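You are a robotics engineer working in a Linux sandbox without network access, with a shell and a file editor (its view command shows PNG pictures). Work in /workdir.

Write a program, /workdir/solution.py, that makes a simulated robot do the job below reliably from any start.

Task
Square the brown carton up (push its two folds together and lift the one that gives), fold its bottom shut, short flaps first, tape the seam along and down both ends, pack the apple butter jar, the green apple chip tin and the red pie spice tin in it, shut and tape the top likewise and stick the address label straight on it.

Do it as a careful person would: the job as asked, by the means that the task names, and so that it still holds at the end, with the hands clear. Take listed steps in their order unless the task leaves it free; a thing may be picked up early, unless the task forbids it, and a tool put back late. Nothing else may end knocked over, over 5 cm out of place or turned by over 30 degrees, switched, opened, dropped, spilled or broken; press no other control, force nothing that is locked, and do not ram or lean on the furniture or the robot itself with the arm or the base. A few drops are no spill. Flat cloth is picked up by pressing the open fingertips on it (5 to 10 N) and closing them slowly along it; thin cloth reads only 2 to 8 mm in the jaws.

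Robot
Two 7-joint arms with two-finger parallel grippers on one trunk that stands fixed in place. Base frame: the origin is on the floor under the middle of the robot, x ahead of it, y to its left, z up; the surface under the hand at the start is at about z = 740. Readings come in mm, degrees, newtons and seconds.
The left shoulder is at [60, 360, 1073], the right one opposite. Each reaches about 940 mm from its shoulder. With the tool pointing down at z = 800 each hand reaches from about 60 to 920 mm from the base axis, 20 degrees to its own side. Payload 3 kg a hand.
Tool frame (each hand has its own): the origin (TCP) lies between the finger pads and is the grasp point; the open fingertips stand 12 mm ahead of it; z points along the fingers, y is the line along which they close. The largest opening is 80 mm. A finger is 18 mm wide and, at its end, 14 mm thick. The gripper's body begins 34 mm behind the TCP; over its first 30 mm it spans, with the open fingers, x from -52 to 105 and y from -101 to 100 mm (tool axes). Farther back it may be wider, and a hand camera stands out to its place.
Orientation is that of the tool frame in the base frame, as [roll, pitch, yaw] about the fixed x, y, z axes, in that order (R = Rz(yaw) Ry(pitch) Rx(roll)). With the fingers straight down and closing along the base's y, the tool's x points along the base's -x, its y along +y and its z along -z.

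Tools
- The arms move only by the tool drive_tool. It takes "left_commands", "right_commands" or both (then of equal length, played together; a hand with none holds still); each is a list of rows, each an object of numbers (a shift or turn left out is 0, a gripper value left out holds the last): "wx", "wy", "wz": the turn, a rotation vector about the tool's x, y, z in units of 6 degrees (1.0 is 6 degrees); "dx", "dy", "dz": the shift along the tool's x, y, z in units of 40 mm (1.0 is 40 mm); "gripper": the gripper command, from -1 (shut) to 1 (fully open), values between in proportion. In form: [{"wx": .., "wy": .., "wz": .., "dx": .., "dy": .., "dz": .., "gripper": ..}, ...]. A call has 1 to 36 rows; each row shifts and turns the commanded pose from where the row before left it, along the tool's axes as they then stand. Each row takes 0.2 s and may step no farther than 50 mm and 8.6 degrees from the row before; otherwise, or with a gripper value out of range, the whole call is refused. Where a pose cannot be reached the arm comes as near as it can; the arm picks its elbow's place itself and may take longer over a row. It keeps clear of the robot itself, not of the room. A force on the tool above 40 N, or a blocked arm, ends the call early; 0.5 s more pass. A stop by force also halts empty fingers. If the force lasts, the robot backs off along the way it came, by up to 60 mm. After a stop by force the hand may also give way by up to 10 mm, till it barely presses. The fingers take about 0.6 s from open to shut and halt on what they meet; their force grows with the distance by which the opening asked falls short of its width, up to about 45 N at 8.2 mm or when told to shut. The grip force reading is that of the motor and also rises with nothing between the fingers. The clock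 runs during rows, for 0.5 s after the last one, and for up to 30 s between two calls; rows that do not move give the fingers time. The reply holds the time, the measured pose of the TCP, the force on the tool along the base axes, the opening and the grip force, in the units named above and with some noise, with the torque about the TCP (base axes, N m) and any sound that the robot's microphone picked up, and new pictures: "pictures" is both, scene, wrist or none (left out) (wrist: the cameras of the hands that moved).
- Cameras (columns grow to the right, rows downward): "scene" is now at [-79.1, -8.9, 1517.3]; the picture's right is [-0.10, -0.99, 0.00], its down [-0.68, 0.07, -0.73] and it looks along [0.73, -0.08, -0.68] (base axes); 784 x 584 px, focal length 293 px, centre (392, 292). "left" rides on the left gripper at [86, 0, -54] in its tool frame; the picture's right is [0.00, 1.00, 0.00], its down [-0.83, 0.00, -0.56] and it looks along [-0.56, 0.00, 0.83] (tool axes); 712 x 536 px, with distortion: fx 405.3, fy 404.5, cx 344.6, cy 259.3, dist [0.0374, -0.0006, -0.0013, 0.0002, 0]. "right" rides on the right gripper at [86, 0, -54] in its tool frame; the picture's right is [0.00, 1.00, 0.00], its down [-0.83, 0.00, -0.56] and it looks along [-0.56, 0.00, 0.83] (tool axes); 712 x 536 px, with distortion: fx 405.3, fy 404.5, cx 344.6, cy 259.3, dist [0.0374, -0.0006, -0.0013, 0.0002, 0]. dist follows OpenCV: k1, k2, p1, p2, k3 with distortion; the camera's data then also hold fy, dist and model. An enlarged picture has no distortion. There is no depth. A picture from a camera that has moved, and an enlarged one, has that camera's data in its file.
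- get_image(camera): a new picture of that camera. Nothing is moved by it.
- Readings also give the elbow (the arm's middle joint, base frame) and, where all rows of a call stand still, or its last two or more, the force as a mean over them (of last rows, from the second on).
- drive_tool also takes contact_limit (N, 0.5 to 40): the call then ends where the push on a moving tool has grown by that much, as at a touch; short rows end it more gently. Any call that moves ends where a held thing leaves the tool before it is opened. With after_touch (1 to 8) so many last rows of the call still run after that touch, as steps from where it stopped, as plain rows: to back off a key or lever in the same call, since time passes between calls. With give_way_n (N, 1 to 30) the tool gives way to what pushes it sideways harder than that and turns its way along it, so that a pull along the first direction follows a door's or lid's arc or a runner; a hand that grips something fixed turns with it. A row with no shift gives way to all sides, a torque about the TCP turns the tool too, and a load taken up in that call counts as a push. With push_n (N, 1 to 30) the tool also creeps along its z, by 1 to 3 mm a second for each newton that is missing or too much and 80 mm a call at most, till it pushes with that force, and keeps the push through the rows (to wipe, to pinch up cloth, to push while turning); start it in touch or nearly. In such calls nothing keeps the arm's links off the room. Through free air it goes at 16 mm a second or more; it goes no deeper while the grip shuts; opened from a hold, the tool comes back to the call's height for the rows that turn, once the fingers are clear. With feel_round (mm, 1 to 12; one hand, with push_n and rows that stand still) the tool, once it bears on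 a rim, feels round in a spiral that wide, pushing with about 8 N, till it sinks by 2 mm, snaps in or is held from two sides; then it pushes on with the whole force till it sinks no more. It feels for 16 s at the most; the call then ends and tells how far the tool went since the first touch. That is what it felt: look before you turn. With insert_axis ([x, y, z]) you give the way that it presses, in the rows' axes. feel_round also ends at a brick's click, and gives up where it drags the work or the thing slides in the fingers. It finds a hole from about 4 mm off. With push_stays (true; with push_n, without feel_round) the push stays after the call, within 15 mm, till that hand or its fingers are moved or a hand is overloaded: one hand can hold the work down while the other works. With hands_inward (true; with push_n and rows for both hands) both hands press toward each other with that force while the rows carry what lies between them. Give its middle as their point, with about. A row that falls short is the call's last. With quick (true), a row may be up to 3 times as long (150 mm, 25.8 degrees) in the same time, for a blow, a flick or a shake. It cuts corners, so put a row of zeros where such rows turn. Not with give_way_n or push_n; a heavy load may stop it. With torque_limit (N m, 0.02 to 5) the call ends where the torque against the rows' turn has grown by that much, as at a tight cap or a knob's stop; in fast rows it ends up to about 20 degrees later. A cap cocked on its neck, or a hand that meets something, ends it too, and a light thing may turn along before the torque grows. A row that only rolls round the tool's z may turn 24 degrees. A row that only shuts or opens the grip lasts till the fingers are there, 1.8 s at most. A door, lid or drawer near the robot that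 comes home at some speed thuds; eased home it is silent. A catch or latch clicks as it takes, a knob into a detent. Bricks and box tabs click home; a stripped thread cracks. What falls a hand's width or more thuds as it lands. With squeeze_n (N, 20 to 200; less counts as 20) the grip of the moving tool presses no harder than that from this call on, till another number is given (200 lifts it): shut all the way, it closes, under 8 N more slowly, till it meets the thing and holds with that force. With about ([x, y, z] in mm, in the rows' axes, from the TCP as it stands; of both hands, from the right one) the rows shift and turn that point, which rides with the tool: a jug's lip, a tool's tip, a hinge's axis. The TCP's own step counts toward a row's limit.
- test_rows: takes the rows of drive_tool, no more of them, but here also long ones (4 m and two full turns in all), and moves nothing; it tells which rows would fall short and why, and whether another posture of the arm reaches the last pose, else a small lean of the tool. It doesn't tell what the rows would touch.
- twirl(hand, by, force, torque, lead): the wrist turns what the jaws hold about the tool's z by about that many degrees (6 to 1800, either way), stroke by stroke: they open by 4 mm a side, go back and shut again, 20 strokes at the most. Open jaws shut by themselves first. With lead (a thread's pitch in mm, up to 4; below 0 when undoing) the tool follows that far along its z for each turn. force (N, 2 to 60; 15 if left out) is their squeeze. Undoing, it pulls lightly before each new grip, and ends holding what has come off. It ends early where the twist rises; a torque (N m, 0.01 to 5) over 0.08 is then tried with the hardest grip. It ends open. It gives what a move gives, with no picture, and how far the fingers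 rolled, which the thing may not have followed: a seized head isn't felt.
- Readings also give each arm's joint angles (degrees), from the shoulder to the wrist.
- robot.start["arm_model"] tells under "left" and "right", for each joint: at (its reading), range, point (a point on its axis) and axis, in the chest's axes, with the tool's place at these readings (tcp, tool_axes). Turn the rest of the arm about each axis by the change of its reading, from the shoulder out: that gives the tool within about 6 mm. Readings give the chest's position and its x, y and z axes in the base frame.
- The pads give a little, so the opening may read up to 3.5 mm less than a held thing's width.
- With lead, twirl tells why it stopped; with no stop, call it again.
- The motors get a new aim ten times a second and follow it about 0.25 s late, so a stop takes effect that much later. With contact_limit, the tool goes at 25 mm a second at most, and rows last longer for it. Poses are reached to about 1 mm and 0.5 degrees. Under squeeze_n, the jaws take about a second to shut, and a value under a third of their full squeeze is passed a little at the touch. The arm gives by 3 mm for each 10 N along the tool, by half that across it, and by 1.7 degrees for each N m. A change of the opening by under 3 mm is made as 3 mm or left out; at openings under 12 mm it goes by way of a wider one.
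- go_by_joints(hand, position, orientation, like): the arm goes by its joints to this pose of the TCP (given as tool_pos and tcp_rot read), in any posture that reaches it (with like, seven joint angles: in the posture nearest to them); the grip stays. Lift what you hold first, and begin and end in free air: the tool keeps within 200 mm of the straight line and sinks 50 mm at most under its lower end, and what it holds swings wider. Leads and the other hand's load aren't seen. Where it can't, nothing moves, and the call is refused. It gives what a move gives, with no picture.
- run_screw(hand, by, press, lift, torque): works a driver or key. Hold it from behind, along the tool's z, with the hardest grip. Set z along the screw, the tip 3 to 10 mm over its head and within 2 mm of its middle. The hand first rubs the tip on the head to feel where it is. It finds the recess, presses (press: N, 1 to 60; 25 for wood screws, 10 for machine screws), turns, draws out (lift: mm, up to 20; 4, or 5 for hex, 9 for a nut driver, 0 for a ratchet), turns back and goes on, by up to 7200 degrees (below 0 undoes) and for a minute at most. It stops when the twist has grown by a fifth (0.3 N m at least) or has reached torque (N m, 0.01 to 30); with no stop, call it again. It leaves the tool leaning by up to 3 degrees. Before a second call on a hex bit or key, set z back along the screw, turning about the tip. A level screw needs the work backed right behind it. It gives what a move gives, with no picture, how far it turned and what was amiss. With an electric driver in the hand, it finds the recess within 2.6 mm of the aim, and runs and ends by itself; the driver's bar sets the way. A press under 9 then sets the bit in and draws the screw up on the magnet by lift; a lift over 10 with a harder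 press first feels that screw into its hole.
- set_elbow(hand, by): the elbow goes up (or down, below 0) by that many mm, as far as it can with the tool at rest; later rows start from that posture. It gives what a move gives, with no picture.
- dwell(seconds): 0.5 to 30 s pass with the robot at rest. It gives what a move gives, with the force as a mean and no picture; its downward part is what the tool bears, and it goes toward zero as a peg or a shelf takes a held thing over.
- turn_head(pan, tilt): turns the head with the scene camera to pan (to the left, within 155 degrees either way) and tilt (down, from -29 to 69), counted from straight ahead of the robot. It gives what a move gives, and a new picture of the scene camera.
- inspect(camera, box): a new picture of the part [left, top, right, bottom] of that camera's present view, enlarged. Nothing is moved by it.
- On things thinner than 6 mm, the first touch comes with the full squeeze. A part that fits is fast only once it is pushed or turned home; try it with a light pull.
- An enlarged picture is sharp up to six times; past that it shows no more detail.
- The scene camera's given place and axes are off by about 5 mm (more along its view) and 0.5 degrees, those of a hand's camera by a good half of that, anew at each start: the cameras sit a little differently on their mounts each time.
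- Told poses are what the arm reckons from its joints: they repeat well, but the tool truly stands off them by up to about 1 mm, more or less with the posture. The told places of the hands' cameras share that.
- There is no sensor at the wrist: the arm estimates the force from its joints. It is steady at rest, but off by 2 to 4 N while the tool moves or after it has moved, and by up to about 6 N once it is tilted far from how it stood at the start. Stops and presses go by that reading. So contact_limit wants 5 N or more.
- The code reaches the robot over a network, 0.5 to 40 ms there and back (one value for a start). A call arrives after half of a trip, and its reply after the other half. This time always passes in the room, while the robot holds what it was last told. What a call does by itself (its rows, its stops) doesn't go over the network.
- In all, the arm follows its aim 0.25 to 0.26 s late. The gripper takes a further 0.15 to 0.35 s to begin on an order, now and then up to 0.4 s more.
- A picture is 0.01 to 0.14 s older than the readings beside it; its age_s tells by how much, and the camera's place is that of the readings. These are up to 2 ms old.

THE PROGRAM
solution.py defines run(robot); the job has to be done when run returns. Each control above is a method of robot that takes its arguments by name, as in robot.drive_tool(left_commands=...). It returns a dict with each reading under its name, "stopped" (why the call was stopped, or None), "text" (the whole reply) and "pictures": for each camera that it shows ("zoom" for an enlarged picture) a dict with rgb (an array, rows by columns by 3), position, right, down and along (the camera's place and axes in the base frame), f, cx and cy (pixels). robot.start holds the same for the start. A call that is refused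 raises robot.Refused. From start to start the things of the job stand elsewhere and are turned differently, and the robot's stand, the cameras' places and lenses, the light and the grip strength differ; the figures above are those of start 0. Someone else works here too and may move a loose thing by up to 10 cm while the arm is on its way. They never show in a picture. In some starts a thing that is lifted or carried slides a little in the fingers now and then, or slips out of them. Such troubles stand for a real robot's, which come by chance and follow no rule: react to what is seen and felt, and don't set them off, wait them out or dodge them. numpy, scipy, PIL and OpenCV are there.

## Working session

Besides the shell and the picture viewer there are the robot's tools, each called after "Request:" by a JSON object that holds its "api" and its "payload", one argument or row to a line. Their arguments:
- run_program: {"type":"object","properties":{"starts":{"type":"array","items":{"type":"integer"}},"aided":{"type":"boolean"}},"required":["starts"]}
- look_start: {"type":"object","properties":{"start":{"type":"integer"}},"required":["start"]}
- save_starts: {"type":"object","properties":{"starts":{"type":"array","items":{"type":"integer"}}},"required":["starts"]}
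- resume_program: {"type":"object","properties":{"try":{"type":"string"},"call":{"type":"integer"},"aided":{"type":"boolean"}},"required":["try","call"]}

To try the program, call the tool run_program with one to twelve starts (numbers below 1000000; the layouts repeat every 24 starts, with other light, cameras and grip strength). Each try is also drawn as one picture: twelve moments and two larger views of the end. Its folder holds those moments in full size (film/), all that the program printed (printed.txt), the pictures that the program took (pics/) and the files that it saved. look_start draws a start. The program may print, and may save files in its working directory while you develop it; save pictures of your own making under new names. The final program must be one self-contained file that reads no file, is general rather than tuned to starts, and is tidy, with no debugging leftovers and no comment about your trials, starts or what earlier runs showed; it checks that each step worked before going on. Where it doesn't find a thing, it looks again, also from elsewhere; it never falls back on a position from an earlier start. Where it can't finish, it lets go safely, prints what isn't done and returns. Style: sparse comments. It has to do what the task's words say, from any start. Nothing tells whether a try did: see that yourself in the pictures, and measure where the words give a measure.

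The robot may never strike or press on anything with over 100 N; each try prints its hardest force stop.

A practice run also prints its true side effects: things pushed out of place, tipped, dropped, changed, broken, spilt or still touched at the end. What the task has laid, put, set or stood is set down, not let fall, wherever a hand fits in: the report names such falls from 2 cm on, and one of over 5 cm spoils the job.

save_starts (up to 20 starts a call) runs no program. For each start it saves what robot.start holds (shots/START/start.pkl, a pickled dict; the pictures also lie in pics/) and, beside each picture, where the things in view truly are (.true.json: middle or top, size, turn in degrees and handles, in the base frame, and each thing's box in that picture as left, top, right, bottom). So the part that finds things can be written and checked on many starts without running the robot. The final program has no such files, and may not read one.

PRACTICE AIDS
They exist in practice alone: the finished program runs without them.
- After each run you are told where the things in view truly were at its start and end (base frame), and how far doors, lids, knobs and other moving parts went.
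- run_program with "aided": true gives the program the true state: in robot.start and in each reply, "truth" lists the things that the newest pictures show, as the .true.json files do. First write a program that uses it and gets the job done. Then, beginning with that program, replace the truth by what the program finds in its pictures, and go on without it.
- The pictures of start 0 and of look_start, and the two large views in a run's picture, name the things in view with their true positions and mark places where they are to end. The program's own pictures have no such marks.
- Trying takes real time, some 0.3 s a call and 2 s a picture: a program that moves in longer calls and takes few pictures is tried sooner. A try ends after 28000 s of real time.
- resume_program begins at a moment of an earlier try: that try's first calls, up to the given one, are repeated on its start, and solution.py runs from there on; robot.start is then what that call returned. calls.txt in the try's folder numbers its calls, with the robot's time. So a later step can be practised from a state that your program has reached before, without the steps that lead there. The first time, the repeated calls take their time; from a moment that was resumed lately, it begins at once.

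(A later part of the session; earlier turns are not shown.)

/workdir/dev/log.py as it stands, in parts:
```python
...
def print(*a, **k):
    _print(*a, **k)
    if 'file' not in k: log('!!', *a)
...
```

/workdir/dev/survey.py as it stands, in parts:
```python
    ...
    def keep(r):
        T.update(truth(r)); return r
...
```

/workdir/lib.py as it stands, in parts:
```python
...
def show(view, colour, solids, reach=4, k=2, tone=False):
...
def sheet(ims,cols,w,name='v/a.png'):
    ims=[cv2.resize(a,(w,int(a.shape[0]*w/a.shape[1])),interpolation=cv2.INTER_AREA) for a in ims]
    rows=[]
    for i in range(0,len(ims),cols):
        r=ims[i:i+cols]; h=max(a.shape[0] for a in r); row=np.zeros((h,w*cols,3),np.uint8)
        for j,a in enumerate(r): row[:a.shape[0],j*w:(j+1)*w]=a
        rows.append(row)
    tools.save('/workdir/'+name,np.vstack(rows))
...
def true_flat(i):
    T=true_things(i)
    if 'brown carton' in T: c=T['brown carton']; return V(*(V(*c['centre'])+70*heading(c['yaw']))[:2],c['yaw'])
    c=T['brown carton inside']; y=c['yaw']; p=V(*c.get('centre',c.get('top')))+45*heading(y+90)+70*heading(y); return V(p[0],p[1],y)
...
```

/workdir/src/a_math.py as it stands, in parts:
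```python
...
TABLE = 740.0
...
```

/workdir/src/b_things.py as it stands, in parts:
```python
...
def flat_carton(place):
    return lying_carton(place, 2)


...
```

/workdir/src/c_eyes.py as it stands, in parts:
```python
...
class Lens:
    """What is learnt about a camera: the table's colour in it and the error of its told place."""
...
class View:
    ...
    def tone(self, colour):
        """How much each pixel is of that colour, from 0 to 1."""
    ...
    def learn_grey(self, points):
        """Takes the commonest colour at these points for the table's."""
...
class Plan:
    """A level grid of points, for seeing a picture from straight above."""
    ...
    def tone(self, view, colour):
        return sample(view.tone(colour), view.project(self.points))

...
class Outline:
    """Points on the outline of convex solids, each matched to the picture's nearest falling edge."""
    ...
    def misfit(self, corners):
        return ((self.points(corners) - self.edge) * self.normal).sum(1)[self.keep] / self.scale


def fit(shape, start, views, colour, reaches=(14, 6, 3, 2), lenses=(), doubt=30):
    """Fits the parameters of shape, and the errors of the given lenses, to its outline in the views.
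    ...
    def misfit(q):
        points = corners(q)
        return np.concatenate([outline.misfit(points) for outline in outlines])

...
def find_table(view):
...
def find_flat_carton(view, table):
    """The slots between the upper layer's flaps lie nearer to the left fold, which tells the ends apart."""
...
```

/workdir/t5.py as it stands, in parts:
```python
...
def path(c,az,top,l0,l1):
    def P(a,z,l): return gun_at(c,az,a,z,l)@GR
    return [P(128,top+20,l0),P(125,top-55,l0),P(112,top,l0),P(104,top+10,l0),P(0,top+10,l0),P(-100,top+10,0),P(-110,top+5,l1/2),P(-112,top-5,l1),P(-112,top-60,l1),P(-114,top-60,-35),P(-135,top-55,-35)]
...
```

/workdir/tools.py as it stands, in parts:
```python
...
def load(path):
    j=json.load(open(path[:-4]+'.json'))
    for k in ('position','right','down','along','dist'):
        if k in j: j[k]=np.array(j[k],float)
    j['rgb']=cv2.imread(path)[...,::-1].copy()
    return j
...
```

Request:
{"api": "run_program", "payload": {
  "starts": [120,121,122,123,124,125,126,127,128,129,130,131],
  "aided": false
}}

```text
start 120: the program ran to its end; ended at 993 s after 449 calls; force stops 0; side effects: none; picture: runs/079_start120/film.png
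truly, at the start (base frame, mm): brown carton middle [646.0, -33.0, 742.0], turned -85.0 degrees; apple butter jar middle [726.0, 272.0, 773.0], turned 1.0 degrees; brown carton inside top [601.0, -38.0, 813.0], turned -85.0 degrees; green apple chip tin middle [732.0, 158.0, 775.0], turned -71.0 degrees; red pie spice tin middle [810.0, 46.0, 767.0], turned 113.0 degrees; address label middle [626.0, -371.0, 815.0], turned -71.0 degrees; label feeder middle [650.0, -362.0, 777.0], turned -71.0 degrees; brown carton back bottom flap middle [573.0, -181.0, 751.0], turned to 0.0 degrees (shut 90.0, open 0.0); brown carton back wall middle [659.0, -173.0, 751.0], turned to 178.0 degrees (shut 90.0, open 0.0); brown carton back top flap middle [745.0, -164.0, 751.0], turned to 0.0 degrees (shut 90.0, open 0.0); brown carton front bottom flap middle [560.0, -42.0, 742.0], turned to 0.0 degrees (shut 90.0, open 0.0); brown carton left bottom flap middle [561.0, -11.0, 748.0], turned to 0.0 degrees (shut 90.0, open 0.0); brown carton left wall middle [643.0, -3.0, 748.0], turned to 2.0 degrees (shut 90.0, open 0.0); brown carton front top flap middle [731.0, -25.0, 742.0], turned to 0.0 degrees (shut 90.0, open 0.0); brown carton left top flap middle [725.0, 5.0, 748.0], turned to 0.0 degrees (shut 90.0, open 0.0); red tape gun middle [732.0, -526.0, 769.0], turned -7.0 degrees
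truly, at the end (base frame, mm): brown carton middle [607.0, -58.0, 792.0], turned 180.0 degrees; address label middle [606.0, -10.0, 845.0], turned -90.0 degrees; label feeder middle [650.0, -362.0, 777.0], turned -71.0 degrees; red tape gun middle [734.0, -534.0, 769.0], turned -8.0 degrees
truly, parts that move: brown carton back bottom flap turns from 90 (shut) to 0 (open) degrees: 0 at the start, -11 to 90.1 on the way, 90 at the end; brown carton back wall turns from 90 (shut) to 0 (open) degrees: 178 at the start, 45 to 178 on the way, 90.1 at the end; brown carton back top flap turns from 90 (shut) to 0 (open) degrees: 0 at the start, -97.6 to 90.3 on the way, 90.3 at the end; brown carton front bottom flap turns from 90 (shut) to 0 (open) degrees: 0 at the start, 0 to 90.3 on the way, 90 at the end; brown carton left bottom flap turns from 90 (shut) to 0 (open) degrees: 0 at the start, 0 to 111.2 on the way, 89.7 at the end; brown carton left wall turns from 90 (shut) to 0 (open) degrees: 2 at the start, 2 to 135 on the way, 89.9 at the end; brown carton front top flap turns from 90 (shut) to 0 (open) degrees: 0 at the start, -98.6 to 90.3 on the way, 90.3 at the end; brown carton left top flap turns from 90 (shut) to 0 (open) degrees: 0 at the start, -5.8 to 108.9 on the way, 89.9 at the end
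The carton is packed, taped and labelled.

start 121: the program ran to its end; ended at 45 s after 26 calls; force stops 0; side effects: none; picture: runs/079_start121/film.png
truly, at the start (base frame, mm): brown carton middle [730.0, -40.0, 742.0], turned -90.0 degrees; apple butter jar middle [653.0, 194.0, 773.0], turned -56.0 degrees; brown carton inside top [685.0, -40.0, 813.0], turned -90.0 degrees; green apple chip tin middle [687.0, 276.0, 775.0], turned 80.0 degrees; red pie spice tin middle [719.0, 100.0, 767.0], turned -21.0 degrees; address label middle [650.0, -390.0, 815.0], turned -90.0 degrees; brown carton left bottom flap middle [648.0, -10.0, 748.0], turned to 0.0 degrees (shut 90.0, open 0.0); brown carton back bottom flap middle [644.0, -180.0, 751.0], turned to 0.0 degrees (shut 90.0, open 0.0); brown carton right bottom flap middle [648.0, -210.0, 744.0], turned to -0.0 degrees (shut 90.0, open 0.0); brown carton left wall middle [730.0, -10.0, 748.0], turned to 2.0 degrees (shut 90.0, open 0.0); brown carton front bottom flap middle [644.0, -40.0, 742.0], turned to 0.0 degrees (shut 90.0, open 0.0); label feeder middle [676.0, -390.0, 777.0], turned -90.0 degrees; brown carton left top flap middle [812.0, -10.0, 748.0], turned to 0.0 degrees (shut 90.0, open 0.0); brown carton back wall middle [730.0, -180.0, 751.0], turned to 178.0 degrees (shut 90.0, open 0.0); brown carton front top flap middle [816.0, -40.0, 742.0], turned to 0.0 degrees (shut 90.0, open 0.0)
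truly, at the end (base frame, mm): brown carton middle [730.0, -40.0, 742.0], turned -90.0 degrees; apple butter jar middle [653.0, 194.0, 773.0], turned -56.0 degrees; brown carton inside top [685.0, -40.0, 813.0], turned -90.0 degrees; green apple chip tin middle [687.0, 276.0, 775.0], turned 80.0 degrees; red pie spice tin middle [719.0, 100.0, 767.0], turned -21.0 degrees; address label middle [650.0, -390.0, 815.0], turned -90.0 degrees; label feeder middle [676.0, -390.0, 777.0], turned -90.0 degrees; brown carton right bottom flap middle [648.0, -210.0, 744.0], turned to -0.0 degrees (shut 90.0, open 0.0); brown carton back bottom flap middle [644.0, -180.0, 751.0], turned to 0.0 degrees (shut 90.0, open 0.0)
truly, parts that move: brown carton left bottom flap turns from 90 (shut) to 0 (open) degrees: 0 at the start, 0 to 0 on the way, 0 at the end; brown carton back bottom flap turns from 90 (shut) to 0 (open) degrees: 0 at the start, 0 to 0 on the way, 0 at the end; brown carton right bottom flap turns from 90 (shut) to 0 (open) degrees: -0 at the start, -0 to -0 on the way, -0 at the end; brown carton left wall turns from 90 (shut) to 0 (open) degrees: 2 at the start, 2 to 2 on the way, 2 at the end; brown carton front bottom flap turns from 90 (shut) to 0 (open) degrees: 0 at the start, 0 to 0 on the way, 0 at the end; brown carton left top flap turns from 90 (shut) to 0 (open) degrees: 0 at the start, 0 to 0 on the way, 0 at the end; brown carton back wall turns from 90 (shut) to 0 (open) degrees: 178 at the start, 178 to 178 on the way, 178 at the end; brown carton front top flap turns from 90 (shut) to 0 (open) degrees: 0 at the start, 0 to 0 on the way, 0 at the end
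Trying again: the cameras do not agree on where the carton lies
Stopped: the cameras do not agree on where the carton lies. Not done: finding the things, making room, squaring the carton up, standing it bottom up, folding the bottom shut, taping the bottom, tipping the carton on end, standing it upright, spreading the top flaps, packing the apple butter jar, packing the green apple chip tin, packing the red pie spice tin, raising the top flaps, folding the top shut, taping the top, sticking the label on, pressing the label down, putting the tape gun back.

start 122: the program ran to its end; ended at 1025 s after 468 calls; force stops 0; side effects: none; picture: runs/079_start122/film.png
truly, at the start (base frame, mm): brown carton middle [658.0, 50.0, 742.0], turned -65.0 degrees; apple butter jar middle [588.0, 221.0, 773.0], turned -140.0 degrees; brown carton inside top [618.0, 32.0, 813.0], turned -65.0 degrees; green apple chip tin middle [638.0, 328.0, 775.0], turned 119.0 degrees; red pie spice tin middle [732.0, 236.0, 767.0], turned 157.0 degrees; address label middle [673.0, -275.0, 815.0], turned -77.0 degrees; brown carton back bottom flap middle [638.0, -113.0, 751.0], turned to 0.0 degrees (shut 90.0, open 0.0); label feeder middle [698.0, -269.0, 777.0], turned -77.0 degrees; brown carton back wall middle [716.0, -77.0, 751.0], turned to 178.0 degrees (shut 90.0, open 0.0); brown carton front bottom flap middle [580.0, 15.0, 742.0], turned to 0.0 degrees (shut 90.0, open 0.0); brown carton left bottom flap middle [571.0, 44.0, 748.0], turned to 0.0 degrees (shut 90.0, open 0.0); brown carton left wall middle [646.0, 78.0, 748.0], turned to 2.0 degrees (shut 90.0, open 0.0); brown carton back top flap middle [795.0, -41.0, 751.0], turned to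 0.0 degrees (shut 90.0, open 0.0); brown carton left top flap middle [721.0, 112.0, 748.0], turned to 0.0 degrees (shut 90.0, open 0.0); red tape gun middle [783.0, -416.0, 769.0], turned -2.0 degrees; brown carton front top flap middle [737.0, 86.0, 742.0], turned to 0.0 degrees (shut 90.0, open 0.0)
truly, at the end (base frame, mm): brown carton middle [606.0, -57.0, 792.0], turned -179.0 degrees; address label middle [603.0, -14.0, 845.0], turned -89.0 degrees; label feeder middle [698.0, -269.0, 777.0], turned -77.0 degrees
truly, parts that move: brown carton back bottom flap turns from 90 (shut) to 0 (open) degrees: 0 at the start, -13.4 to 90.2 on the way, 90 at the end; brown carton back wall turns from 90 (shut) to 0 (open) degrees: 178 at the start, 45 to 178 on the way, 90.1 at the end; brown carton front bottom flap turns from 90 (shut) to 0 (open) degrees: 0 at the start, 0 to 90.1 on the way, 90 at the end; brown carton left bottom flap turns from 90 (shut) to 0 (open) degrees: 0 at the start, 0 to 110.5 on the way, 89.7 at the end; brown carton left wall turns from 90 (shut) to 0 (open) degrees: 2 at the start, 2 to 135 on the way, 89.9 at the end; brown carton back top flap turns from 90 (shut) to 0 (open) degrees: 0 at the start, -96.6 to 90.1 on the way, 90.1 at the end; brown carton left top flap turns from 90 (shut) to 0 (open) degrees: 0 at the start, -7.8 to 108.7 on the way, 89.8 at the end; brown carton front top flap turns from 90 (shut) to 0 (open) degrees: 0 at the start, -98.3 to 90.3 on the way, 90.1 at the end
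The carton is packed, taped and labelled.

start 123: the program ran to its end; ended at 1029 s after 480 calls; force stops 0; side effects: none; picture: runs/079_start123/film.png
truly, at the start (base frame, mm): brown carton middle [680.0, 110.0, 742.0], turned -90.0 degrees; apple butter jar middle [656.0, 328.0, 773.0], turned -22.0 degrees; brown carton inside top [635.0, 110.0, 813.0], turned -90.0 degrees; green apple chip tin middle [789.0, 412.0, 775.0], turned -95.0 degrees; red pie spice tin middle [800.0, 318.0, 767.0], turned -48.0 degrees; address label middle [600.0, -240.0, 815.0], turned -90.0 degrees; label feeder middle [626.0, -240.0, 777.0], turned -90.0 degrees; brown carton back wall middle [680.0, -30.0, 751.0], turned to 178.0 degrees (shut 90.0, open 0.0); brown carton back top flap middle [766.0, -30.0, 751.0], turned to 0.0 degrees (shut 90.0, open 0.0); brown carton right bottom flap middle [598.0, -60.0, 744.0], turned to -0.0 degrees (shut 90.0, open 0.0); brown carton back bottom flap middle [594.0, -30.0, 751.0], turned to 0.0 degrees (shut 90.0, open 0.0); red tape gun middle [729.0, -376.0, 769.0], turned 10.0 degrees; brown carton left bottom flap middle [598.0, 140.0, 748.0], turned to 0.0 degrees (shut 90.0, open 0.0); brown carton front top flap middle [766.0, 110.0, 742.0], turned to 0.0 degrees (shut 90.0, open 0.0); brown carton front bottom flap middle [594.0, 110.0, 742.0], turned to 0.0 degrees (shut 90.0, open 0.0); brown carton left wall middle [680.0, 140.0, 748.0], turned to 2.0 degrees (shut 90.0, open 0.0)
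truly, at the end (base frame, mm): brown carton middle [609.0, -61.0, 792.0], turned -179.0 degrees; address label middle [608.0, -17.0, 845.0], turned -89.0 degrees; label feeder middle [626.0, -240.0, 777.0], turned -90.0 degrees; red tape gun middle [729.0, -387.0, 769.0], turned 10.0 degrees
truly, parts that move: brown carton back wall turns from 90 (shut) to 0 (open) degrees: 178 at the start, 45 to 178 on the way, 90.2 at the end; brown carton back top flap turns from 90 (shut) to 0 (open) degrees: 0 at the start, -99.1 to 90.1 on the way, 90 at the end; brown carton right bottom flap turns from 90 (shut) to 0 (open) degrees: -0 at the start, -0 to 111.3 on the way, 89.7 at the end; brown carton back bottom flap turns from 90 (shut) to 0 (open) degrees: 0 at the start, -13.1 to 90.1 on the way, 90 at the end; brown carton left bottom flap turns from 90 (shut) to 0 (open) degrees: 0 at the start, 0 to 112.5 on the way, 89.7 at the end; brown carton front top flap turns from 90 (shut) to 0 (open) degrees: 0 at the start, -97.5 to 90.1 on the way, 90 at the end; brown carton front bottom flap turns from 90 (shut) to 0 (open) degrees: 0 at the start, -0.1 to 90.1 on the way, 90 at the end; brown carton left wall turns from 90 (shut) to 0 (open) degrees: 2 at the start, 2 to 135 on the way, 89.8 at the end
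Trying again: the apple butter jar is not where it was
The carton is packed, taped and labelled.

start 124: the program ran to its end; ended at 1045 s after 462 calls; force stops 0; side effects: none; picture: runs/079_start124/film.png
truly, at the start (base frame, mm): brown carton middle [699.0, -10.0, 742.0], turned -98.0 degrees; apple butter jar middle [664.0, 163.0, 773.0], turned 157.0 degrees; brown carton inside top [655.0, -3.0, 813.0], turned -98.0 degrees; green apple chip tin middle [726.0, 317.0, 775.0], turned 114.0 degrees; red pie spice tin middle [747.0, 179.0, 767.0], turned -142.0 degrees; address label middle [646.0, -312.0, 815.0], turned -94.0 degrees; label feeder middle [672.0, -314.0, 777.0], turned -94.0 degrees; brown carton right bottom flap middle [594.0, -167.0, 744.0], turned to -0.0 degrees (shut 90.0, open 0.0); brown carton back bottom flap middle [594.0, -136.0, 751.0], turned to 0.0 degrees (shut 90.0, open 0.0); brown carton back wall middle [680.0, -148.0, 751.0], turned to 178.0 degrees (shut 90.0, open 0.0); brown carton left bottom flap middle [622.0, 32.0, 748.0], turned to 0.0 degrees (shut 90.0, open 0.0); brown carton back top flap middle [765.0, -160.0, 751.0], turned to 0.0 degrees (shut 90.0, open 0.0); brown carton left wall middle [703.0, 20.0, 748.0], turned to 2.0 degrees (shut 90.0, open 0.0); brown carton front bottom flap middle [614.0, 2.0, 742.0], turned to 0.0 degrees (shut 90.0, open 0.0); brown carton left top flap middle [785.0, 9.0, 748.0], turned to 0.0 degrees (shut 90.0, open 0.0)
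truly, at the end (base frame, mm): brown carton middle [641.0, -82.0, 792.0], turned 178.0 degrees; address label middle [639.0, -40.0, 845.0], turned -92.0 degrees; label feeder middle [672.0, -314.0, 777.0], turned -94.0 degrees
truly, parts that move: brown carton right bottom flap turns from 90 (shut) to 0 (open) degrees: -0 at the start, -0 to 108.7 on the way, 89.7 at the end; brown carton back bottom flap turns from 90 (shut) to 0 (open) degrees: 0 at the start, -14.9 to 90.2 on the way, 90 at the end; brown carton back wall turns from 90 (shut) to 0 (open) degrees: 178 at the start, 45 to 178 on the way, 90.1 at the end; brown carton left bottom flap turns from 90 (shut) to 0 (open) degrees: 0 at the start, 0 to 112.9 on the way, 89.7 at the end; brown carton back top flap turns from 90 (shut) to 0 (open) degrees: 0 at the start, -95.6 to 90.3 on the way, 90.2 at the end; brown carton left wall turns from 90 (shut) to 0 (open) degrees: 2 at the start, 2 to 135 on the way, 89.9 at the end; brown carton front bottom flap turns from 90 (shut) to 0 (open) degrees: 0 at the start, 0 to 90.3 on the way, 90 at the end; brown carton left top flap turns from 90 (shut) to 0 (open) degrees: 0 at the start, -8.8 to 105.5 on the way, 89.9 at the end
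The carton is packed, taped and labelled.

start 125: the program ran to its end; ended at 1090 s after 509 calls; force stops 0; side effects: none; picture: runs/079_start125/film.png
truly, at the start (base frame, mm): apple butter jar middle [683.0, 303.0, 773.0], turned 45.0 degrees; brown carton inside top [772.0, 41.0, 813.0], turned 172.0 degrees; green apple chip tin middle [787.0, 392.0, 775.0], turned -169.0 degrees; red pie spice tin middle [829.0, 176.0, 767.0], turned 45.0 degrees; address label middle [600.0, -240.0, 815.0], turned -90.0 degrees; label feeder middle [626.0, -240.0, 777.0], turned -90.0 degrees; brown carton back top flap middle [616.0, -70.0, 751.0], turned to 0.0 degrees (shut 90.0, open 0.0); brown carton right top flap middle [586.0, -62.0, 744.0], turned to -0.0 degrees (shut 90.0, open 0.0); brown carton back wall middle [627.0, 16.0, 751.0], turned to 178.0 degrees (shut 90.0, open 0.0); brown carton right wall middle [597.0, 20.0, 744.0], turned to 2.0 degrees (shut 90.0, open 0.0); brown carton front top flap middle [754.0, -89.0, 742.0], turned to 0.0 degrees (shut 90.0, open 0.0); brown carton back bottom flap middle [639.0, 101.0, 751.0], turned to 0.0 degrees (shut 90.0, open 0.0); brown carton right bottom flap middle [608.0, 101.0, 744.0], turned to -0.0 degrees (shut 90.0, open 0.0); brown carton left top flap middle [785.0, -89.0, 748.0], turned to 0.0 degrees (shut 90.0, open 0.0); brown carton left wall middle [796.0, -7.0, 748.0], turned to 2.0 degrees (shut 90.0, open 0.0); red tape gun middle [729.0, -376.0, 769.0], turned 10.0 degrees
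truly, at the end (base frame, mm): brown carton middle [610.0, -60.0, 792.0], turned -179.0 degrees; address label middle [608.0, -16.0, 845.0], turned -89.0 degrees; label feeder middle [626.0, -240.0, 777.0], turned -90.0 degrees; red tape gun middle [729.0, -377.0, 769.0], turned 10.0 degrees
truly, parts that move: brown carton back top flap turns from 90 (shut) to 0 (open) degrees: 0 at the start, -97.6 to 90.2 on the way, 90.2 at the end; brown carton right top flap turns from 90 (shut) to 0 (open) degrees: -0 at the start, -0.3 to 106.7 on the way, 89.9 at the end; brown carton back wall turns from 90 (shut) to 0 (open) degrees: 178 at the start, 45 to 178 on the way, 90.1 at the end; brown carton right wall turns from 90 (shut) to 0 (open) degrees: 2 at the start, 2 to 91.4 on the way, 89.9 at the end; brown carton front top flap turns from 90 (shut) to 0 (open) degrees: 0 at the start, -95.4 to 90.3 on the way, 90.2 at the end; brown carton back bottom flap turns from 90 (shut) to 0 (open) degrees: 0 at the start, -12.1 to 90.3 on the way, 90 at the end; brown carton right bottom flap turns from 90 (shut) to 0 (open) degrees: -0 at the start, -0.1 to 112.5 on the way, 89.7 at the end; brown carton left top flap turns from 90 (shut) to 0 (open) degrees: 0 at the start, -6.8 to 105.3 on the way, 89.9 at the end
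Trying again: the apple butter jar is not where it was
The carton is packed, taped and labelled.

start 126: the program ran to its end; ended at 999 s after 487 calls; force stops 0; side effects: none; picture: runs/079_start126/film.png
truly, at the start (base frame, mm): brown carton middle [648.0, 80.0, 742.0], turned -72.0 degrees; apple butter jar middle [591.0, 297.0, 773.0], turned 178.0 degrees; brown carton inside top [606.0, 66.0, 813.0], turned -72.0 degrees; green apple chip tin middle [807.0, 351.0, 775.0], turned -105.0 degrees; red pie spice tin middle [728.0, 383.0, 767.0], turned 83.0 degrees; address label middle [542.0, -258.0, 815.0], turned -107.0 degrees; label feeder middle [566.0, -266.0, 777.0], turned -107.0 degrees; brown carton back bottom flap middle [609.0, -80.0, 751.0], turned to 0.0 degrees (shut 90.0, open 0.0); brown carton back wall middle [691.0, -53.0, 751.0], turned to 178.0 degrees (shut 90.0, open 0.0); brown carton front bottom flap middle [566.0, 53.0, 742.0], turned to 0.0 degrees (shut 90.0, open 0.0); brown carton left bottom flap middle [560.0, 83.0, 748.0], turned to 0.0 degrees (shut 90.0, open 0.0); brown carton back top flap middle [774.0, -26.0, 751.0], turned to 0.0 degrees (shut 90.0, open 0.0); brown carton left wall middle [639.0, 108.0, 748.0], turned to 2.0 degrees (shut 90.0, open 0.0); brown carton front top flap middle [730.0, 107.0, 742.0], turned to 0.0 degrees (shut 90.0, open 0.0); red tape gun middle [722.0, -434.0, 769.0], turned -12.0 degrees; brown carton left top flap middle [717.0, 134.0, 748.0], turned to 0.0 degrees (shut 90.0, open 0.0)
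truly, at the end (base frame, mm): brown carton middle [612.0, -59.0, 792.0], turned -179.0 degrees; address label middle [542.0, -258.0, 815.0], turned -107.0 degrees; label feeder middle [566.0, -266.0, 777.0], turned -107.0 degrees; red tape gun middle [720.0, -437.0, 769.0], turned -13.0 degrees
truly, parts that move: brown carton back bottom flap turns from 90 (shut) to 0 (open) degrees: 0 at the start, -15.1 to 90.3 on the way, 90 at the end; brown carton back wall turns from 90 (shut) to 0 (open) degrees: 178 at the start, 45 to 178 on the way, 90.1 at the end; brown carton front bottom flap turns from 90 (shut) to 0 (open) degrees: 0 at the start, -0.2 to 90.3 on the way, 90 at the end; brown carton left bottom flap turns from 90 (shut) to 0 (open) degrees: 0 at the start, 0 to 113.2 on the way, 89.7 at the end; brown carton back top flap turns from 90 (shut) to 0 (open) degrees: 0 at the start, -98.1 to 90.3 on the way, 90.3 at the end; brown carton left wall turns from 90 (shut) to 0 (open) degrees: 2 at the start, 2 to 135 on the way, 89.9 at the end; brown carton front top flap turns from 90 (shut) to 0 (open) degrees: 0 at the start, -96.7 to 90.3 on the way, 90.3 at the end; brown carton left top flap turns from 90 (shut) to 0 (open) degrees: 0 at the start, -8.8 to 108.4 on the way, 90 at the end
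Trying again: the apple butter jar is not where it was
Trying again: stopped in row 7 (right hand): the held thing left the tool; the commanded pose is now the measured one
Trying again: neither hand gets at the address label
Trying again: neither hand gets at the address label
Stopped: neither hand gets at the address label. Not done: sticking the label on, pressing the label down, putting the tape gun back.

start 127: the program ran to its end; ended at 1009 s after 470 calls; force stops 0; side effects: none; picture: runs/079_start127/film.png
truly, at the start (base frame, mm): brown carton middle [697.0, 163.0, 742.0], turned -79.0 degrees; apple butter jar middle [721.0, 322.0, 773.0], turned -121.0 degrees; brown carton inside top [653.0, 155.0, 813.0], turned -79.0 degrees; green apple chip tin middle [851.0, 395.0, 775.0], turned -155.0 degrees; red pie spice tin middle [554.0, 312.0, 767.0], turned -173.0 degrees; address label middle [579.0, -167.0, 815.0], turned -86.0 degrees; label feeder middle [605.0, -166.0, 777.0], turned -86.0 degrees; brown carton right bottom flap middle [647.0, -19.0, 744.0], turned to -0.0 degrees (shut 90.0, open 0.0); brown carton right wall middle [729.0, -4.0, 744.0], turned to 2.0 degrees (shut 90.0, open 0.0); brown carton back bottom flap middle [638.0, 10.0, 751.0], turned to 0.0 degrees (shut 90.0, open 0.0); brown carton left bottom flap middle [611.0, 178.0, 748.0], turned to 0.0 degrees (shut 90.0, open 0.0); brown carton back wall middle [723.0, 26.0, 751.0], turned to 178.0 degrees (shut 90.0, open 0.0); red tape gun middle [786.0, -341.0, 769.0], turned -1.0 degrees; brown carton front bottom flap middle [612.0, 148.0, 742.0], turned to 0.0 degrees (shut 90.0, open 0.0); brown carton right top flap middle [810.0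, 11.0, 744.0], turned to -0.0 degrees (shut 90.0, open 0.0); brown carton left wall middle [692.0, 193.0, 748.0], turned to 2.0 degrees (shut 90.0, open 0.0)
truly, at the end (base frame, mm): brown carton middle [612.0, -44.0, 792.0], turned -178.0 degrees; address label middle [608.0, 3.0, 845.0], turned -87.0 degrees; label feeder middle [605.0, -166.0, 777.0], turned -86.0 degrees
truly, parts that move: brown carton right bottom flap turns from 90 (shut) to 0 (open) degrees: -0 at the start, -0 to 111.9 on the way, 89.7 at the end; brown carton right wall turns from 90 (shut) to 0 (open) degrees: 2 at the start, 2 to 92 on the way, 89.9 at the end; brown carton back bottom flap turns from 90 (shut) to 0 (open) degrees: 0 at the start, -12.9 to 90.1 on the way, 90 at the end; brown carton left bottom flap turns from 90 (shut) to 0 (open) degrees: 0 at the start, 0 to 111.1 on the way, 89.7 at the end; brown carton back wall turns from 90 (shut) to 0 (open) degrees: 178 at the start, 45 to 178 on the way, 90.1 at the end; brown carton front bottom flap turns from 90 (shut) to 0 (open) degrees: 0 at the start, 0 to 90 on the way, 90 at the end; brown carton right top flap turns from 90 (shut) to 0 (open) degrees: -0 at the start, -0 to 106.8 on the way, 89.8 at the end; brown carton left wall turns from 90 (shut) to 0 (open) degrees: 2 at the start, 2 to 135 on the way, 89.9 at the end
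The carton is packed, taped and labelled.

start 128: the program ran to its end; ended at 1055 s after 478 calls; force stops 0; side effects: none; picture: runs/079_start128/film.png
truly, at the start (base frame, mm): brown carton middle [676.0, 35.0, 742.0], turned -95.0 degrees; apple butter jar middle [713.0, 202.0, 773.0], turned -156.0 degrees; brown carton inside top [631.0, 38.0, 813.0], turned -95.0 degrees; green apple chip tin middle [920.0, 117.0, 775.0], turned 140.0 degrees; red pie spice tin middle [721.0, 314.0, 767.0], turned 102.0 degrees; address label middle [704.0, -290.0, 815.0], turned -91.0 degrees; brown carton back bottom flap middle [578.0, -97.0, 751.0], turned to 0.0 degrees (shut 90.0, open 0.0); brown carton back wall middle [664.0, -105.0, 751.0], turned to 178.0 degrees (shut 90.0, open 0.0); brown carton front bottom flap middle [590.0, 42.0, 742.0], turned to 0.0 degrees (shut 90.0, open 0.0); brown carton left bottom flap middle [596.0, 72.0, 748.0], turned to 0.0 degrees (shut 90.0, open 0.0); brown carton back top flap middle [750.0, -112.0, 751.0], turned to 0.0 degrees (shut 90.0, open 0.0); label feeder middle [730.0, -290.0, 777.0], turned -91.0 degrees; brown carton left wall middle [678.0, 65.0, 748.0], turned to 2.0 degrees (shut 90.0, open 0.0); brown carton front top flap middle [762.0, 27.0, 742.0], turned to 0.0 degrees (shut 90.0, open 0.0); brown carton left top flap middle [760.0, 57.0, 748.0], turned to 0.0 degrees (shut 90.0, open 0.0)
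truly, at the end (base frame, mm): brown carton middle [648.0, -88.0, 792.0], turned 178.0 degrees; address label middle [648.0, -43.0, 845.0], turned -93.0 degrees; label feeder middle [730.0, -290.0, 777.0], turned -91.0 degrees
truly, parts that move: brown carton back bottom flap turns from 90 (shut) to 0 (open) degrees: 0 at the start, -14.2 to 90.3 on the way, 90 at the end; brown carton back wall turns from 90 (shut) to 0 (open) degrees: 178 at the start, 45 to 178 on the way, 90.2 at the end; brown carton front bottom flap turns from 90 (shut) to 0 (open) degrees: 0 at the start, -0.1 to 90.3 on the way, 90 at the end; brown carton left bottom flap turns from 90 (shut) to 0 (open) degrees: 0 at the start, 0 to 110.3 on the way, 89.7 at the end; brown carton back top flap turns from 90 (shut) to 0 (open) degrees: 0 at the start, -96.5 to 90.1 on the way, 90 at the end; brown carton left wall turns from 90 (shut) to 0 (open) degrees: 2 at the start, 2 to 135 on the way, 89.8 at the end; brown carton front top flap turns from 90 (shut) to 0 (open) degrees: 0 at the start, -98.6 to 90.1 on the way, 90 at the end; brown carton left top flap turns from 90 (shut) to 0 (open) degrees: 0 at the start, -8.5 to 107 on the way, 89.7 at the end
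Trying again: stopped in row 8 (left hand): the held thing left the tool; the commanded pose is now the measured one
The carton is packed, taped and labelled.

start 129: the program ran to its end; ended at 1003 s after 463 calls; force stops 0; side effects: none; picture: runs/079_start129/film.png
truly, at the start (base frame, mm): brown carton middle [608.0, 5.0, 742.0], turned -96.0 degrees; apple butter jar middle [306.0, -37.0, 773.0], turned 36.0 degrees; brown carton inside top [564.0, 9.0, 813.0], turned -96.0 degrees; green apple chip tin middle [480.0, 324.0, 775.0], turned -75.0 degrees; red pie spice tin middle [359.0, 152.0, 767.0], turned -9.0 degrees; address label middle [331.0, -328.0, 815.0], turned -113.0 degrees; brown carton back wall middle [594.0, -134.0, 751.0], turned to 178.0 degrees (shut 90.0, open 0.0); brown carton back bottom flap middle [508.0, -126.0, 751.0], turned to 0.0 degrees (shut 90.0, open 0.0); brown carton back top flap middle [680.0, -143.0, 751.0], turned to 0.0 degrees (shut 90.0, open 0.0); brown carton left bottom flap middle [529.0, 43.0, 748.0], turned to 0.0 degrees (shut 90.0, open 0.0); brown carton left wall middle [611.0, 35.0, 748.0], turned to 2.0 degrees (shut 90.0, open 0.0); brown carton front bottom flap middle [522.0, 14.0, 742.0], turned to 0.0 degrees (shut 90.0, open 0.0); label feeder middle [355.0, -338.0, 777.0], turned -113.0 degrees; brown carton left top flap middle [693.0, 26.0, 748.0], turned to 0.0 degrees (shut 90.0, open 0.0); brown carton front top flap middle [694.0, -4.0, 742.0], turned to 0.0 degrees (shut 90.0, open 0.0); leaflet middle [837.0, -36.0, 873.0], turned -95.0 degrees
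truly, at the end (base frame, mm): brown carton middle [540.0, 3.0, 792.0], turned -168.0 degrees; address label middle [525.0, 43.0, 845.0], turned -77.0 degrees; label feeder middle [355.0, -338.0, 777.0], turned -113.0 degrees; red tape gun middle [537.0, -531.0, 769.0], turned 4.0 degrees; brown carton back wall middle [509.0, 143.0, 792.0], turned to 90.2 degrees (shut 90.0, open 0.0); brown carton back top flap middle [517.0, 108.0, 843.0], turned to 90.3 degrees (shut 90.0, open 0.0); brown carton left top flap middle [590.0, 87.0, 839.0], turned to 89.9 degrees (shut 90.0, open 0.0); brown carton right top flap middle [460.0, 59.0, 839.0], turned to 90.0 degrees (shut 90.0, open 0.0)
truly, parts that move: brown carton back wall turns from 90 (shut) to 0 (open) degrees: 178 at the start, 45 to 178 on the way, 90.2 at the end; brown carton back bottom flap turns from 90 (shut) to 0 (open) degrees: 0 at the start, -14.8 to 90.3 on the way, 90 at the end; brown carton back top flap turns from 90 (shut) to 0 (open) degrees: 0 at the start, -98.6 to 90.3 on the way, 90.3 at the end; brown carton left bottom flap turns from 90 (shut) to 0 (open) degrees: 0 at the start, 0 to 112.6 on the way, 89.7 at the end; brown carton left wall turns from 90 (shut) to 0 (open) degrees: 2 at the start, 2 to 135 on the way, 89.8 at the end; brown carton front bottom flap turns from 90 (shut) to 0 (open) degrees: 0 at the start, -0.3 to 90.3 on the way, 90 at the end; brown carton left top flap turns from 90 (shut) to 0 (open) degrees: 0 at the start, -7.1 to 105.8 on the way, 89.9 at the end; brown carton front top flap turns from 90 (shut) to 0 (open) degrees: 0 at the start, -95 to 90.3 on the way, 90.3 at the end
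The carton is packed, taped and labelled.

start 130: the program ran to its end; ended at 997 s after 451 calls; force stops 0; side effects: none; picture: runs/079_start130/film.png
truly, at the start (base frame, mm): brown carton middle [628.0, 76.0, 742.0], turned -72.0 degrees; apple butter jar middle [694.0, 417.0, 773.0], turned -8.0 degrees; brown carton inside top [586.0, 63.0, 813.0], turned -72.0 degrees; green apple chip tin middle [684.0, 279.0, 775.0], turned 80.0 degrees; red pie spice tin middle [550.0, 255.0, 767.0], turned -96.0 degrees; address label middle [689.0, -266.0, 815.0], turned -108.0 degrees; label feeder middle [713.0, -274.0, 777.0], turned -108.0 degrees; brown carton back bottom flap middle [589.0, -83.0, 751.0], turned to 0.0 degrees (shut 90.0, open 0.0); brown carton back wall middle [671.0, -57.0, 751.0], turned to 178.0 degrees (shut 90.0, open 0.0); brown carton back top flap middle [753.0, -30.0, 751.0], turned to 0.0 degrees (shut 90.0, open 0.0); brown carton left wall middle [619.0, 105.0, 748.0], turned to 2.0 degrees (shut 90.0, open 0.0); brown carton left top flap middle [697.0, 130.0, 748.0], turned to 0.0 degrees (shut 90.0, open 0.0); brown carton left bottom flap middle [540.0, 80.0, 748.0], turned to 0.0 degrees (shut 90.0, open 0.0); brown carton front bottom flap middle [546.0, 50.0, 742.0], turned to 0.0 degrees (shut 90.0, open 0.0); brown carton front top flap middle [710.0, 103.0, 742.0], turned to 0.0 degrees (shut 90.0, open 0.0); red tape gun middle [719.0, -474.0, 769.0], turned 21.0 degrees
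truly, at the end (base frame, mm): brown carton middle [607.0, -61.0, 792.0], turned -179.0 degrees; address label middle [605.0, -16.0, 845.0], turned -89.0 degrees; red tape gun middle [717.0, -475.0, 769.0], turned 21.0 degrees; label feeder middle [713.0, -274.0, 777.0], turned -108.0 degrees
truly, parts that move: brown carton back bottom flap turns from 90 (shut) to 0 (open) degrees: 0 at the start, -15.3 to 90.3 on the way, 90 at the end; brown carton back wall turns from 90 (shut) to 0 (open) degrees: 178 at the start, 45 to 178 on the way, 90.1 at the end; brown carton back top flap turns from 90 (shut) to 0 (open) degrees: 0 at the start, -99.2 to 90.3 on the way, 90.3 at the end; brown carton left wall turns from 90 (shut) to 0 (open) degrees: 2 at the start, 2 to 135 on the way, 89.9 at the end; brown carton left top flap turns from 90 (shut) to 0 (open) degrees: 0 at the start, -9.1 to 107.2 on the way, 89.9 at the end; brown carton left bottom flap turns from 90 (shut) to 0 (open) degrees: 0 at the start, 0 to 112.3 on the way, 89.7 at the end; brown carton front bottom flap turns from 90 (shut) to 0 (open) degrees: 0 at the start, -0.3 to 90.3 on the way, 90 at the end; brown carton front top flap turns from 90 (shut) to 0 (open) degrees: 0 at the start, -96.5 to 90.3 on the way, 90.3 at the end
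The carton is packed, taped and labelled.

start 131: the program ran to its end; ended at 1022 s after 467 calls; force stops 0; side effects: none; picture: runs/079_start131/film.png
truly, at the start (base frame, mm): brown carton middle [587.0, 50.0, 742.0], turned -84.0 degrees; apple butter jar middle [793.0, 208.0, 773.0], turned 122.0 degrees; brown carton inside top [543.0, 45.0, 813.0], turned -84.0 degrees; green apple chip tin middle [754.0, 305.0, 775.0], turned 105.0 degrees; red pie spice tin middle [669.0, 246.0, 767.0], turned -88.0 degrees; address label middle [593.0, -269.0, 815.0], turned -93.0 degrees; label feeder middle [619.0, -271.0, 777.0], turned -93.0 degrees; brown carton back wall middle [602.0, -89.0, 751.0], turned to 178.0 degrees (shut 90.0, open 0.0); brown carton right bottom flap middle [523.0, -128.0, 744.0], turned to -0.0 degrees (shut 90.0, open 0.0); brown carton back bottom flap middle [516.0, -98.0, 751.0], turned to 0.0 degrees (shut 90.0, open 0.0); brown carton back top flap middle [687.0, -80.0, 751.0], turned to 0.0 degrees (shut 90.0, open 0.0); brown carton left bottom flap middle [502.0, 71.0, 748.0], turned to 0.0 degrees (shut 90.0, open 0.0); brown carton left wall middle [584.0, 80.0, 748.0], turned to 2.0 degrees (shut 90.0, open 0.0); brown carton front bottom flap middle [501.0, 41.0, 742.0], turned to 0.0 degrees (shut 90.0, open 0.0); red tape gun middle [724.0, -464.0, 769.0], turned 13.0 degrees; brown carton front top flap middle [673.0, 59.0, 742.0], turned to 0.0 degrees (shut 90.0, open 0.0)
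truly, at the end (base frame, mm): brown carton middle [610.0, -60.0, 792.0], turned -178.0 degrees; address label middle [607.0, -18.0, 845.0], turned -89.0 degrees; label feeder middle [619.0, -271.0, 777.0], turned -93.0 degrees; red tape gun middle [725.0, -465.0, 769.0], turned 13.0 degrees
truly, parts that move: brown carton back wall turns from 90 (shut) to 0 (open) degrees: 178 at the start, 45 to 178 on the way, 90.1 at the end; brown carton right bottom flap turns from 90 (shut) to 0 (open) degrees: -0 at the start, -0 to 110.8 on the way, 89.7 at the end; brown carton back bottom flap turns from 90 (shut) to 0 (open) degrees: 0 at the start, -10.5 to 90.3 on the way, 90 at the end; brown carton back top flap turns from 90 (shut) to 0 (open) degrees: 0 at the start, -97.5 to 90.1 on the way, 90 at the end; brown carton left bottom flap turns from 90 (shut) to 0 (open) degrees: 0 at the start, 0 to 112.2 on the way, 89.7 at the end; brown carton left wall turns from 90 (shut) to 0 (open) degrees: 2 at the start, 2 to 135 on the way, 89.9 at the end; brown carton front bottom flap turns from 90 (shut) to 0 (open) degrees: 0 at the start, -0.1 to 90.3 on the way, 90 at the end; brown carton front top flap turns from 90 (shut) to 0 (open) degrees: 0 at the start, -96.6 to 90.2 on the way, 90.1 at the end
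Trying again: the red pie spice tin is not where it was
The carton is packed, taped and labelled.
```

```bash
cd /workdir; ls runs/079_start121 runs/079_start121/pics; cat runs/079_start121/calls.txt | cut -c1-150; tail -30 runs/079_start126/calls.txt | cut -c1-220
```

```text
runs/079_start121:
calls.txt
film
film.png
pics
printed.txt
solution.py

runs/079_start121/pics:
000_left.json
000_left.png
000_right.json
000_right.png
000_scene.json
000_scene.png
002_scene.json
002_scene.png
003_zoom.json
003_zoom.png
005_left.json
005_left.png
008_left.json
008_left.png
012_right.json
012_right.png
014_right.json
014_right.png
017_scene.json
017_scene.png
018_zoom.json
018_zoom.png
020_left.json
020_left.png
023_left.json
023_left.png
028_right.json
028_right.png
031_right.json
031_right.png
1 2.4 s drive_tool
2 3.5 s turn_head
3 3.8 s inspect
4 7.7 s drive_tool
5 7.7 s get_image
6 10.7 s drive_tool
7 10.7 s get_image
8 14.0 s drive_tool
9 16.9 s drive_tool
10 16.9 s get_image
11 19.9 s drive_tool
12 19.9 s get_image
13 22.8 s drive_tool
14 24.0 s turn_head
15 24.3 s inspect
16 28.3 s drive_tool
17 28.3 s get_image
18 31.2 s drive_tool
19 31.2 s get_image
20 34.7 s drive_tool
21 36.3 s go_by_joints
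22 39.2 s drive_tool
23 39.2 s get_image
24 42.1 s drive_tool
25 42.1 s get_image
26 44.9 s drive_tool
458 966.8 s go_by_joints
459 970.7 s go_by_joints
460 970.7 s test_rows
461 970.7 s test_rows
462 970.7 s test_rows
463 970.7 s test_rows
464 970.7 s test_rows
465 970.7 s test_rows
466 974.4 s go_by_joints
467 974.4 s inspect
468 979.7 s drive_tool
469 979.7 s get_image
470 985.1 s drive_tool
471 987.4 s drive_tool
472 990.1 s go_by_joints
473 990.1 s test_rows
474 990.1 s test_rows
475 990.1 s test_rows
476 990.1 s test_rows
477 990.2 s test_rows
478 990.2 s test_rows
479 992.9 s go_by_joints
480 996.2 s go_by_joints
481 996.2 s test_rows
482 996.2 s test_rows
483 996.2 s test_rows
484 996.2 s test_rows
485 996.2 s test_rows
486 996.3 s test_rows
487 999.2 s go_by_joints
```

```bash
cd /workdir && cat > t12.py <<'E'
from lib import *
fs=sorted(glob.glob('runs/079_start121/pics/*.png'))
print([os.path.basename(f) for f in fs])
ims=[cv2.cvtColor(cv2.imread(f),cv2.COLOR_BGR2RGB) for f in fs if not os.path.basename(f).startswith('000')][:6]
sheet(ims,3,520)
E
python3 t12.py
```

```text
['000_left.png', '000_right.png', '000_scene.png', '002_scene.png', '003_zoom.png', '005_left.png', '008_left.png', '012_right.png', '014_right.png', '017_scene.png', '018_zoom.png', '020_left.png', '023_left.png', '028_right.png', '031_right.png']
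```

View /workdir/v/a.png

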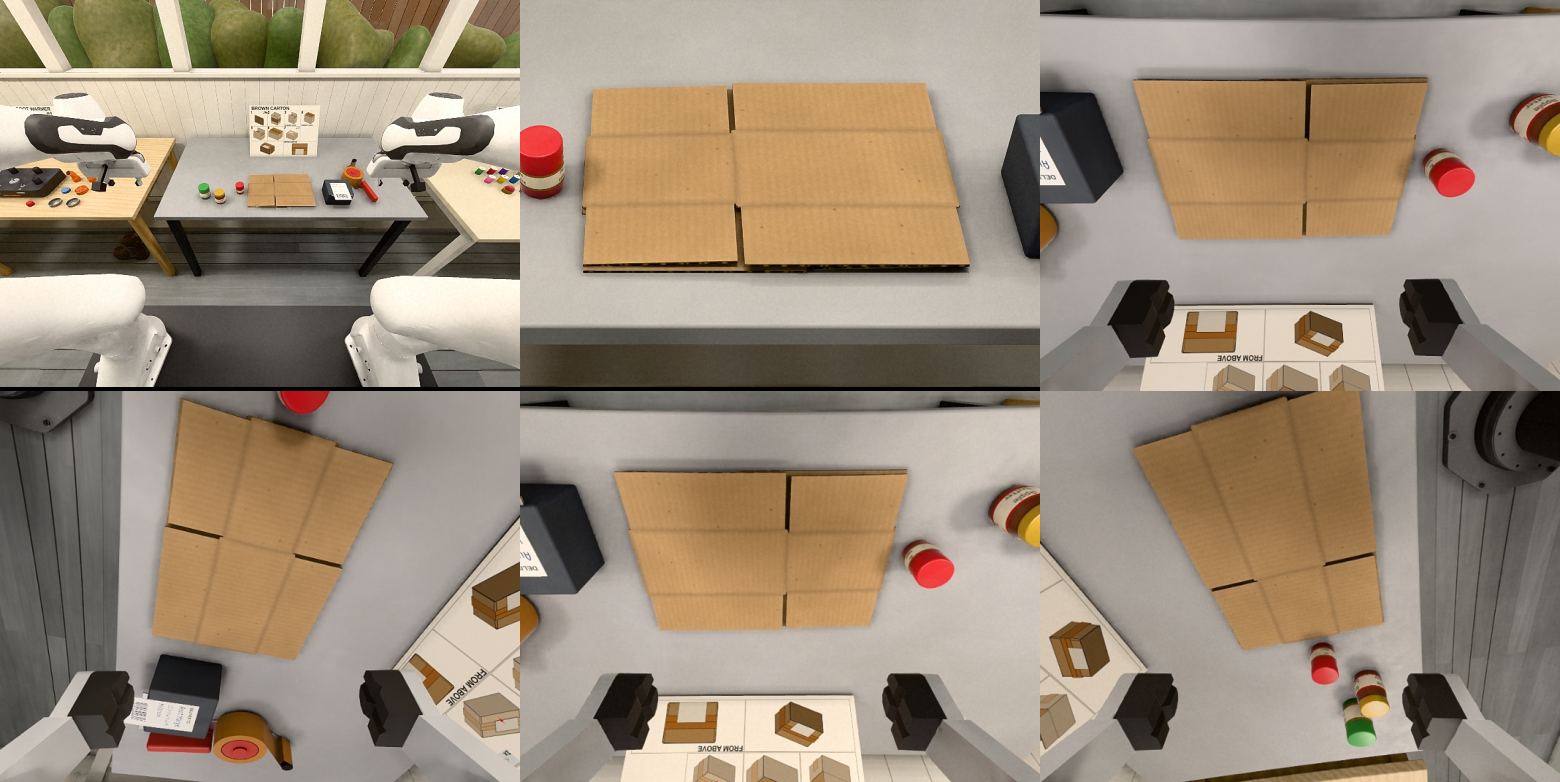

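```bash
cd /workdir && cat > t12.py <<'E'
from lib import *
def survey(run, k=0):
    L={'scene': Lens(6, 0.6), 'left': Lens(3, 0.35), 'right': Lens(3, 0.35)}
    fs=[f for f in sorted(glob.glob(f'runs/{run}/pics/*.png'), key=lambda f:int(os.path.basename(f).split('_')[0])) if not os.path.basename(f).startswith('000')][6*k:6*k+6]
    vs=[View(tools.load(f), L[{'zoom':'scene'}.get(f[:-4].split('_')[-1], f[:-4].split('_')[-1])]) for f in fs]
    wide=vs[0]; table=find_table(wide); place=find_flat_carton(wide,table)
    around = Plan((table.front + 10, place[0] + 200), (place[1] - 350, place[1] + 350), TABLE, 8).points
    vs[2].learn_grey(around.reshape(-1,3)); vs[4].learn_grey(around.reshape(-1,3))
    return L,vs,table,place
if __name__=='__main__':
    L,vs,table,place=survey('079_start121')
    print(place,true_flat(121),table.front,table.left,[l.grey for l in L.values()])
    p,share=fit(flat_carton, place, vs[1:], 'card', (28, 14, 6, 3, 2, 2), list(L.values()))
    print(p,share,[l.error for l in L.values()])
    for v in vs[1:]:
        o=Outline(v,v.tone('card'),flat_carton(p),2); m=o.misfit(np.vstack(flat_carton(p)))
        print(o.count,o.keep.sum(),(abs(m)<1.2+.7/o.scale).sum())
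    sheet([show(v,'card',flat_carton(p),2,tone=True) for v in vs[1:]],3,520)
E
python3 t12.py
```

```text
[ 722.3 -101.7  -89.2] [ 730. -110.  -90.] 548 496 [array([199.1, 191.8, 181.9], dtype=float32), array([179.3, 172.2, 167.5], dtype=float32), array([193.8, 185.1, 176.5], dtype=float32)]
[ 731.5 -110.2  -90.1] 0.6774193548387096 [array([ 3. , -9. , -1.4,  0. ,  0.1, -0. ]), array([ 4.9, -2.9,  2.6, -0.3, -0.2,  0. ]), array([-2. , -3.2,  0.5, -0.4,  0.5,  0. ])]
360 359 358
325 322 287
340 337 244
313 310 286
308 305 255
```

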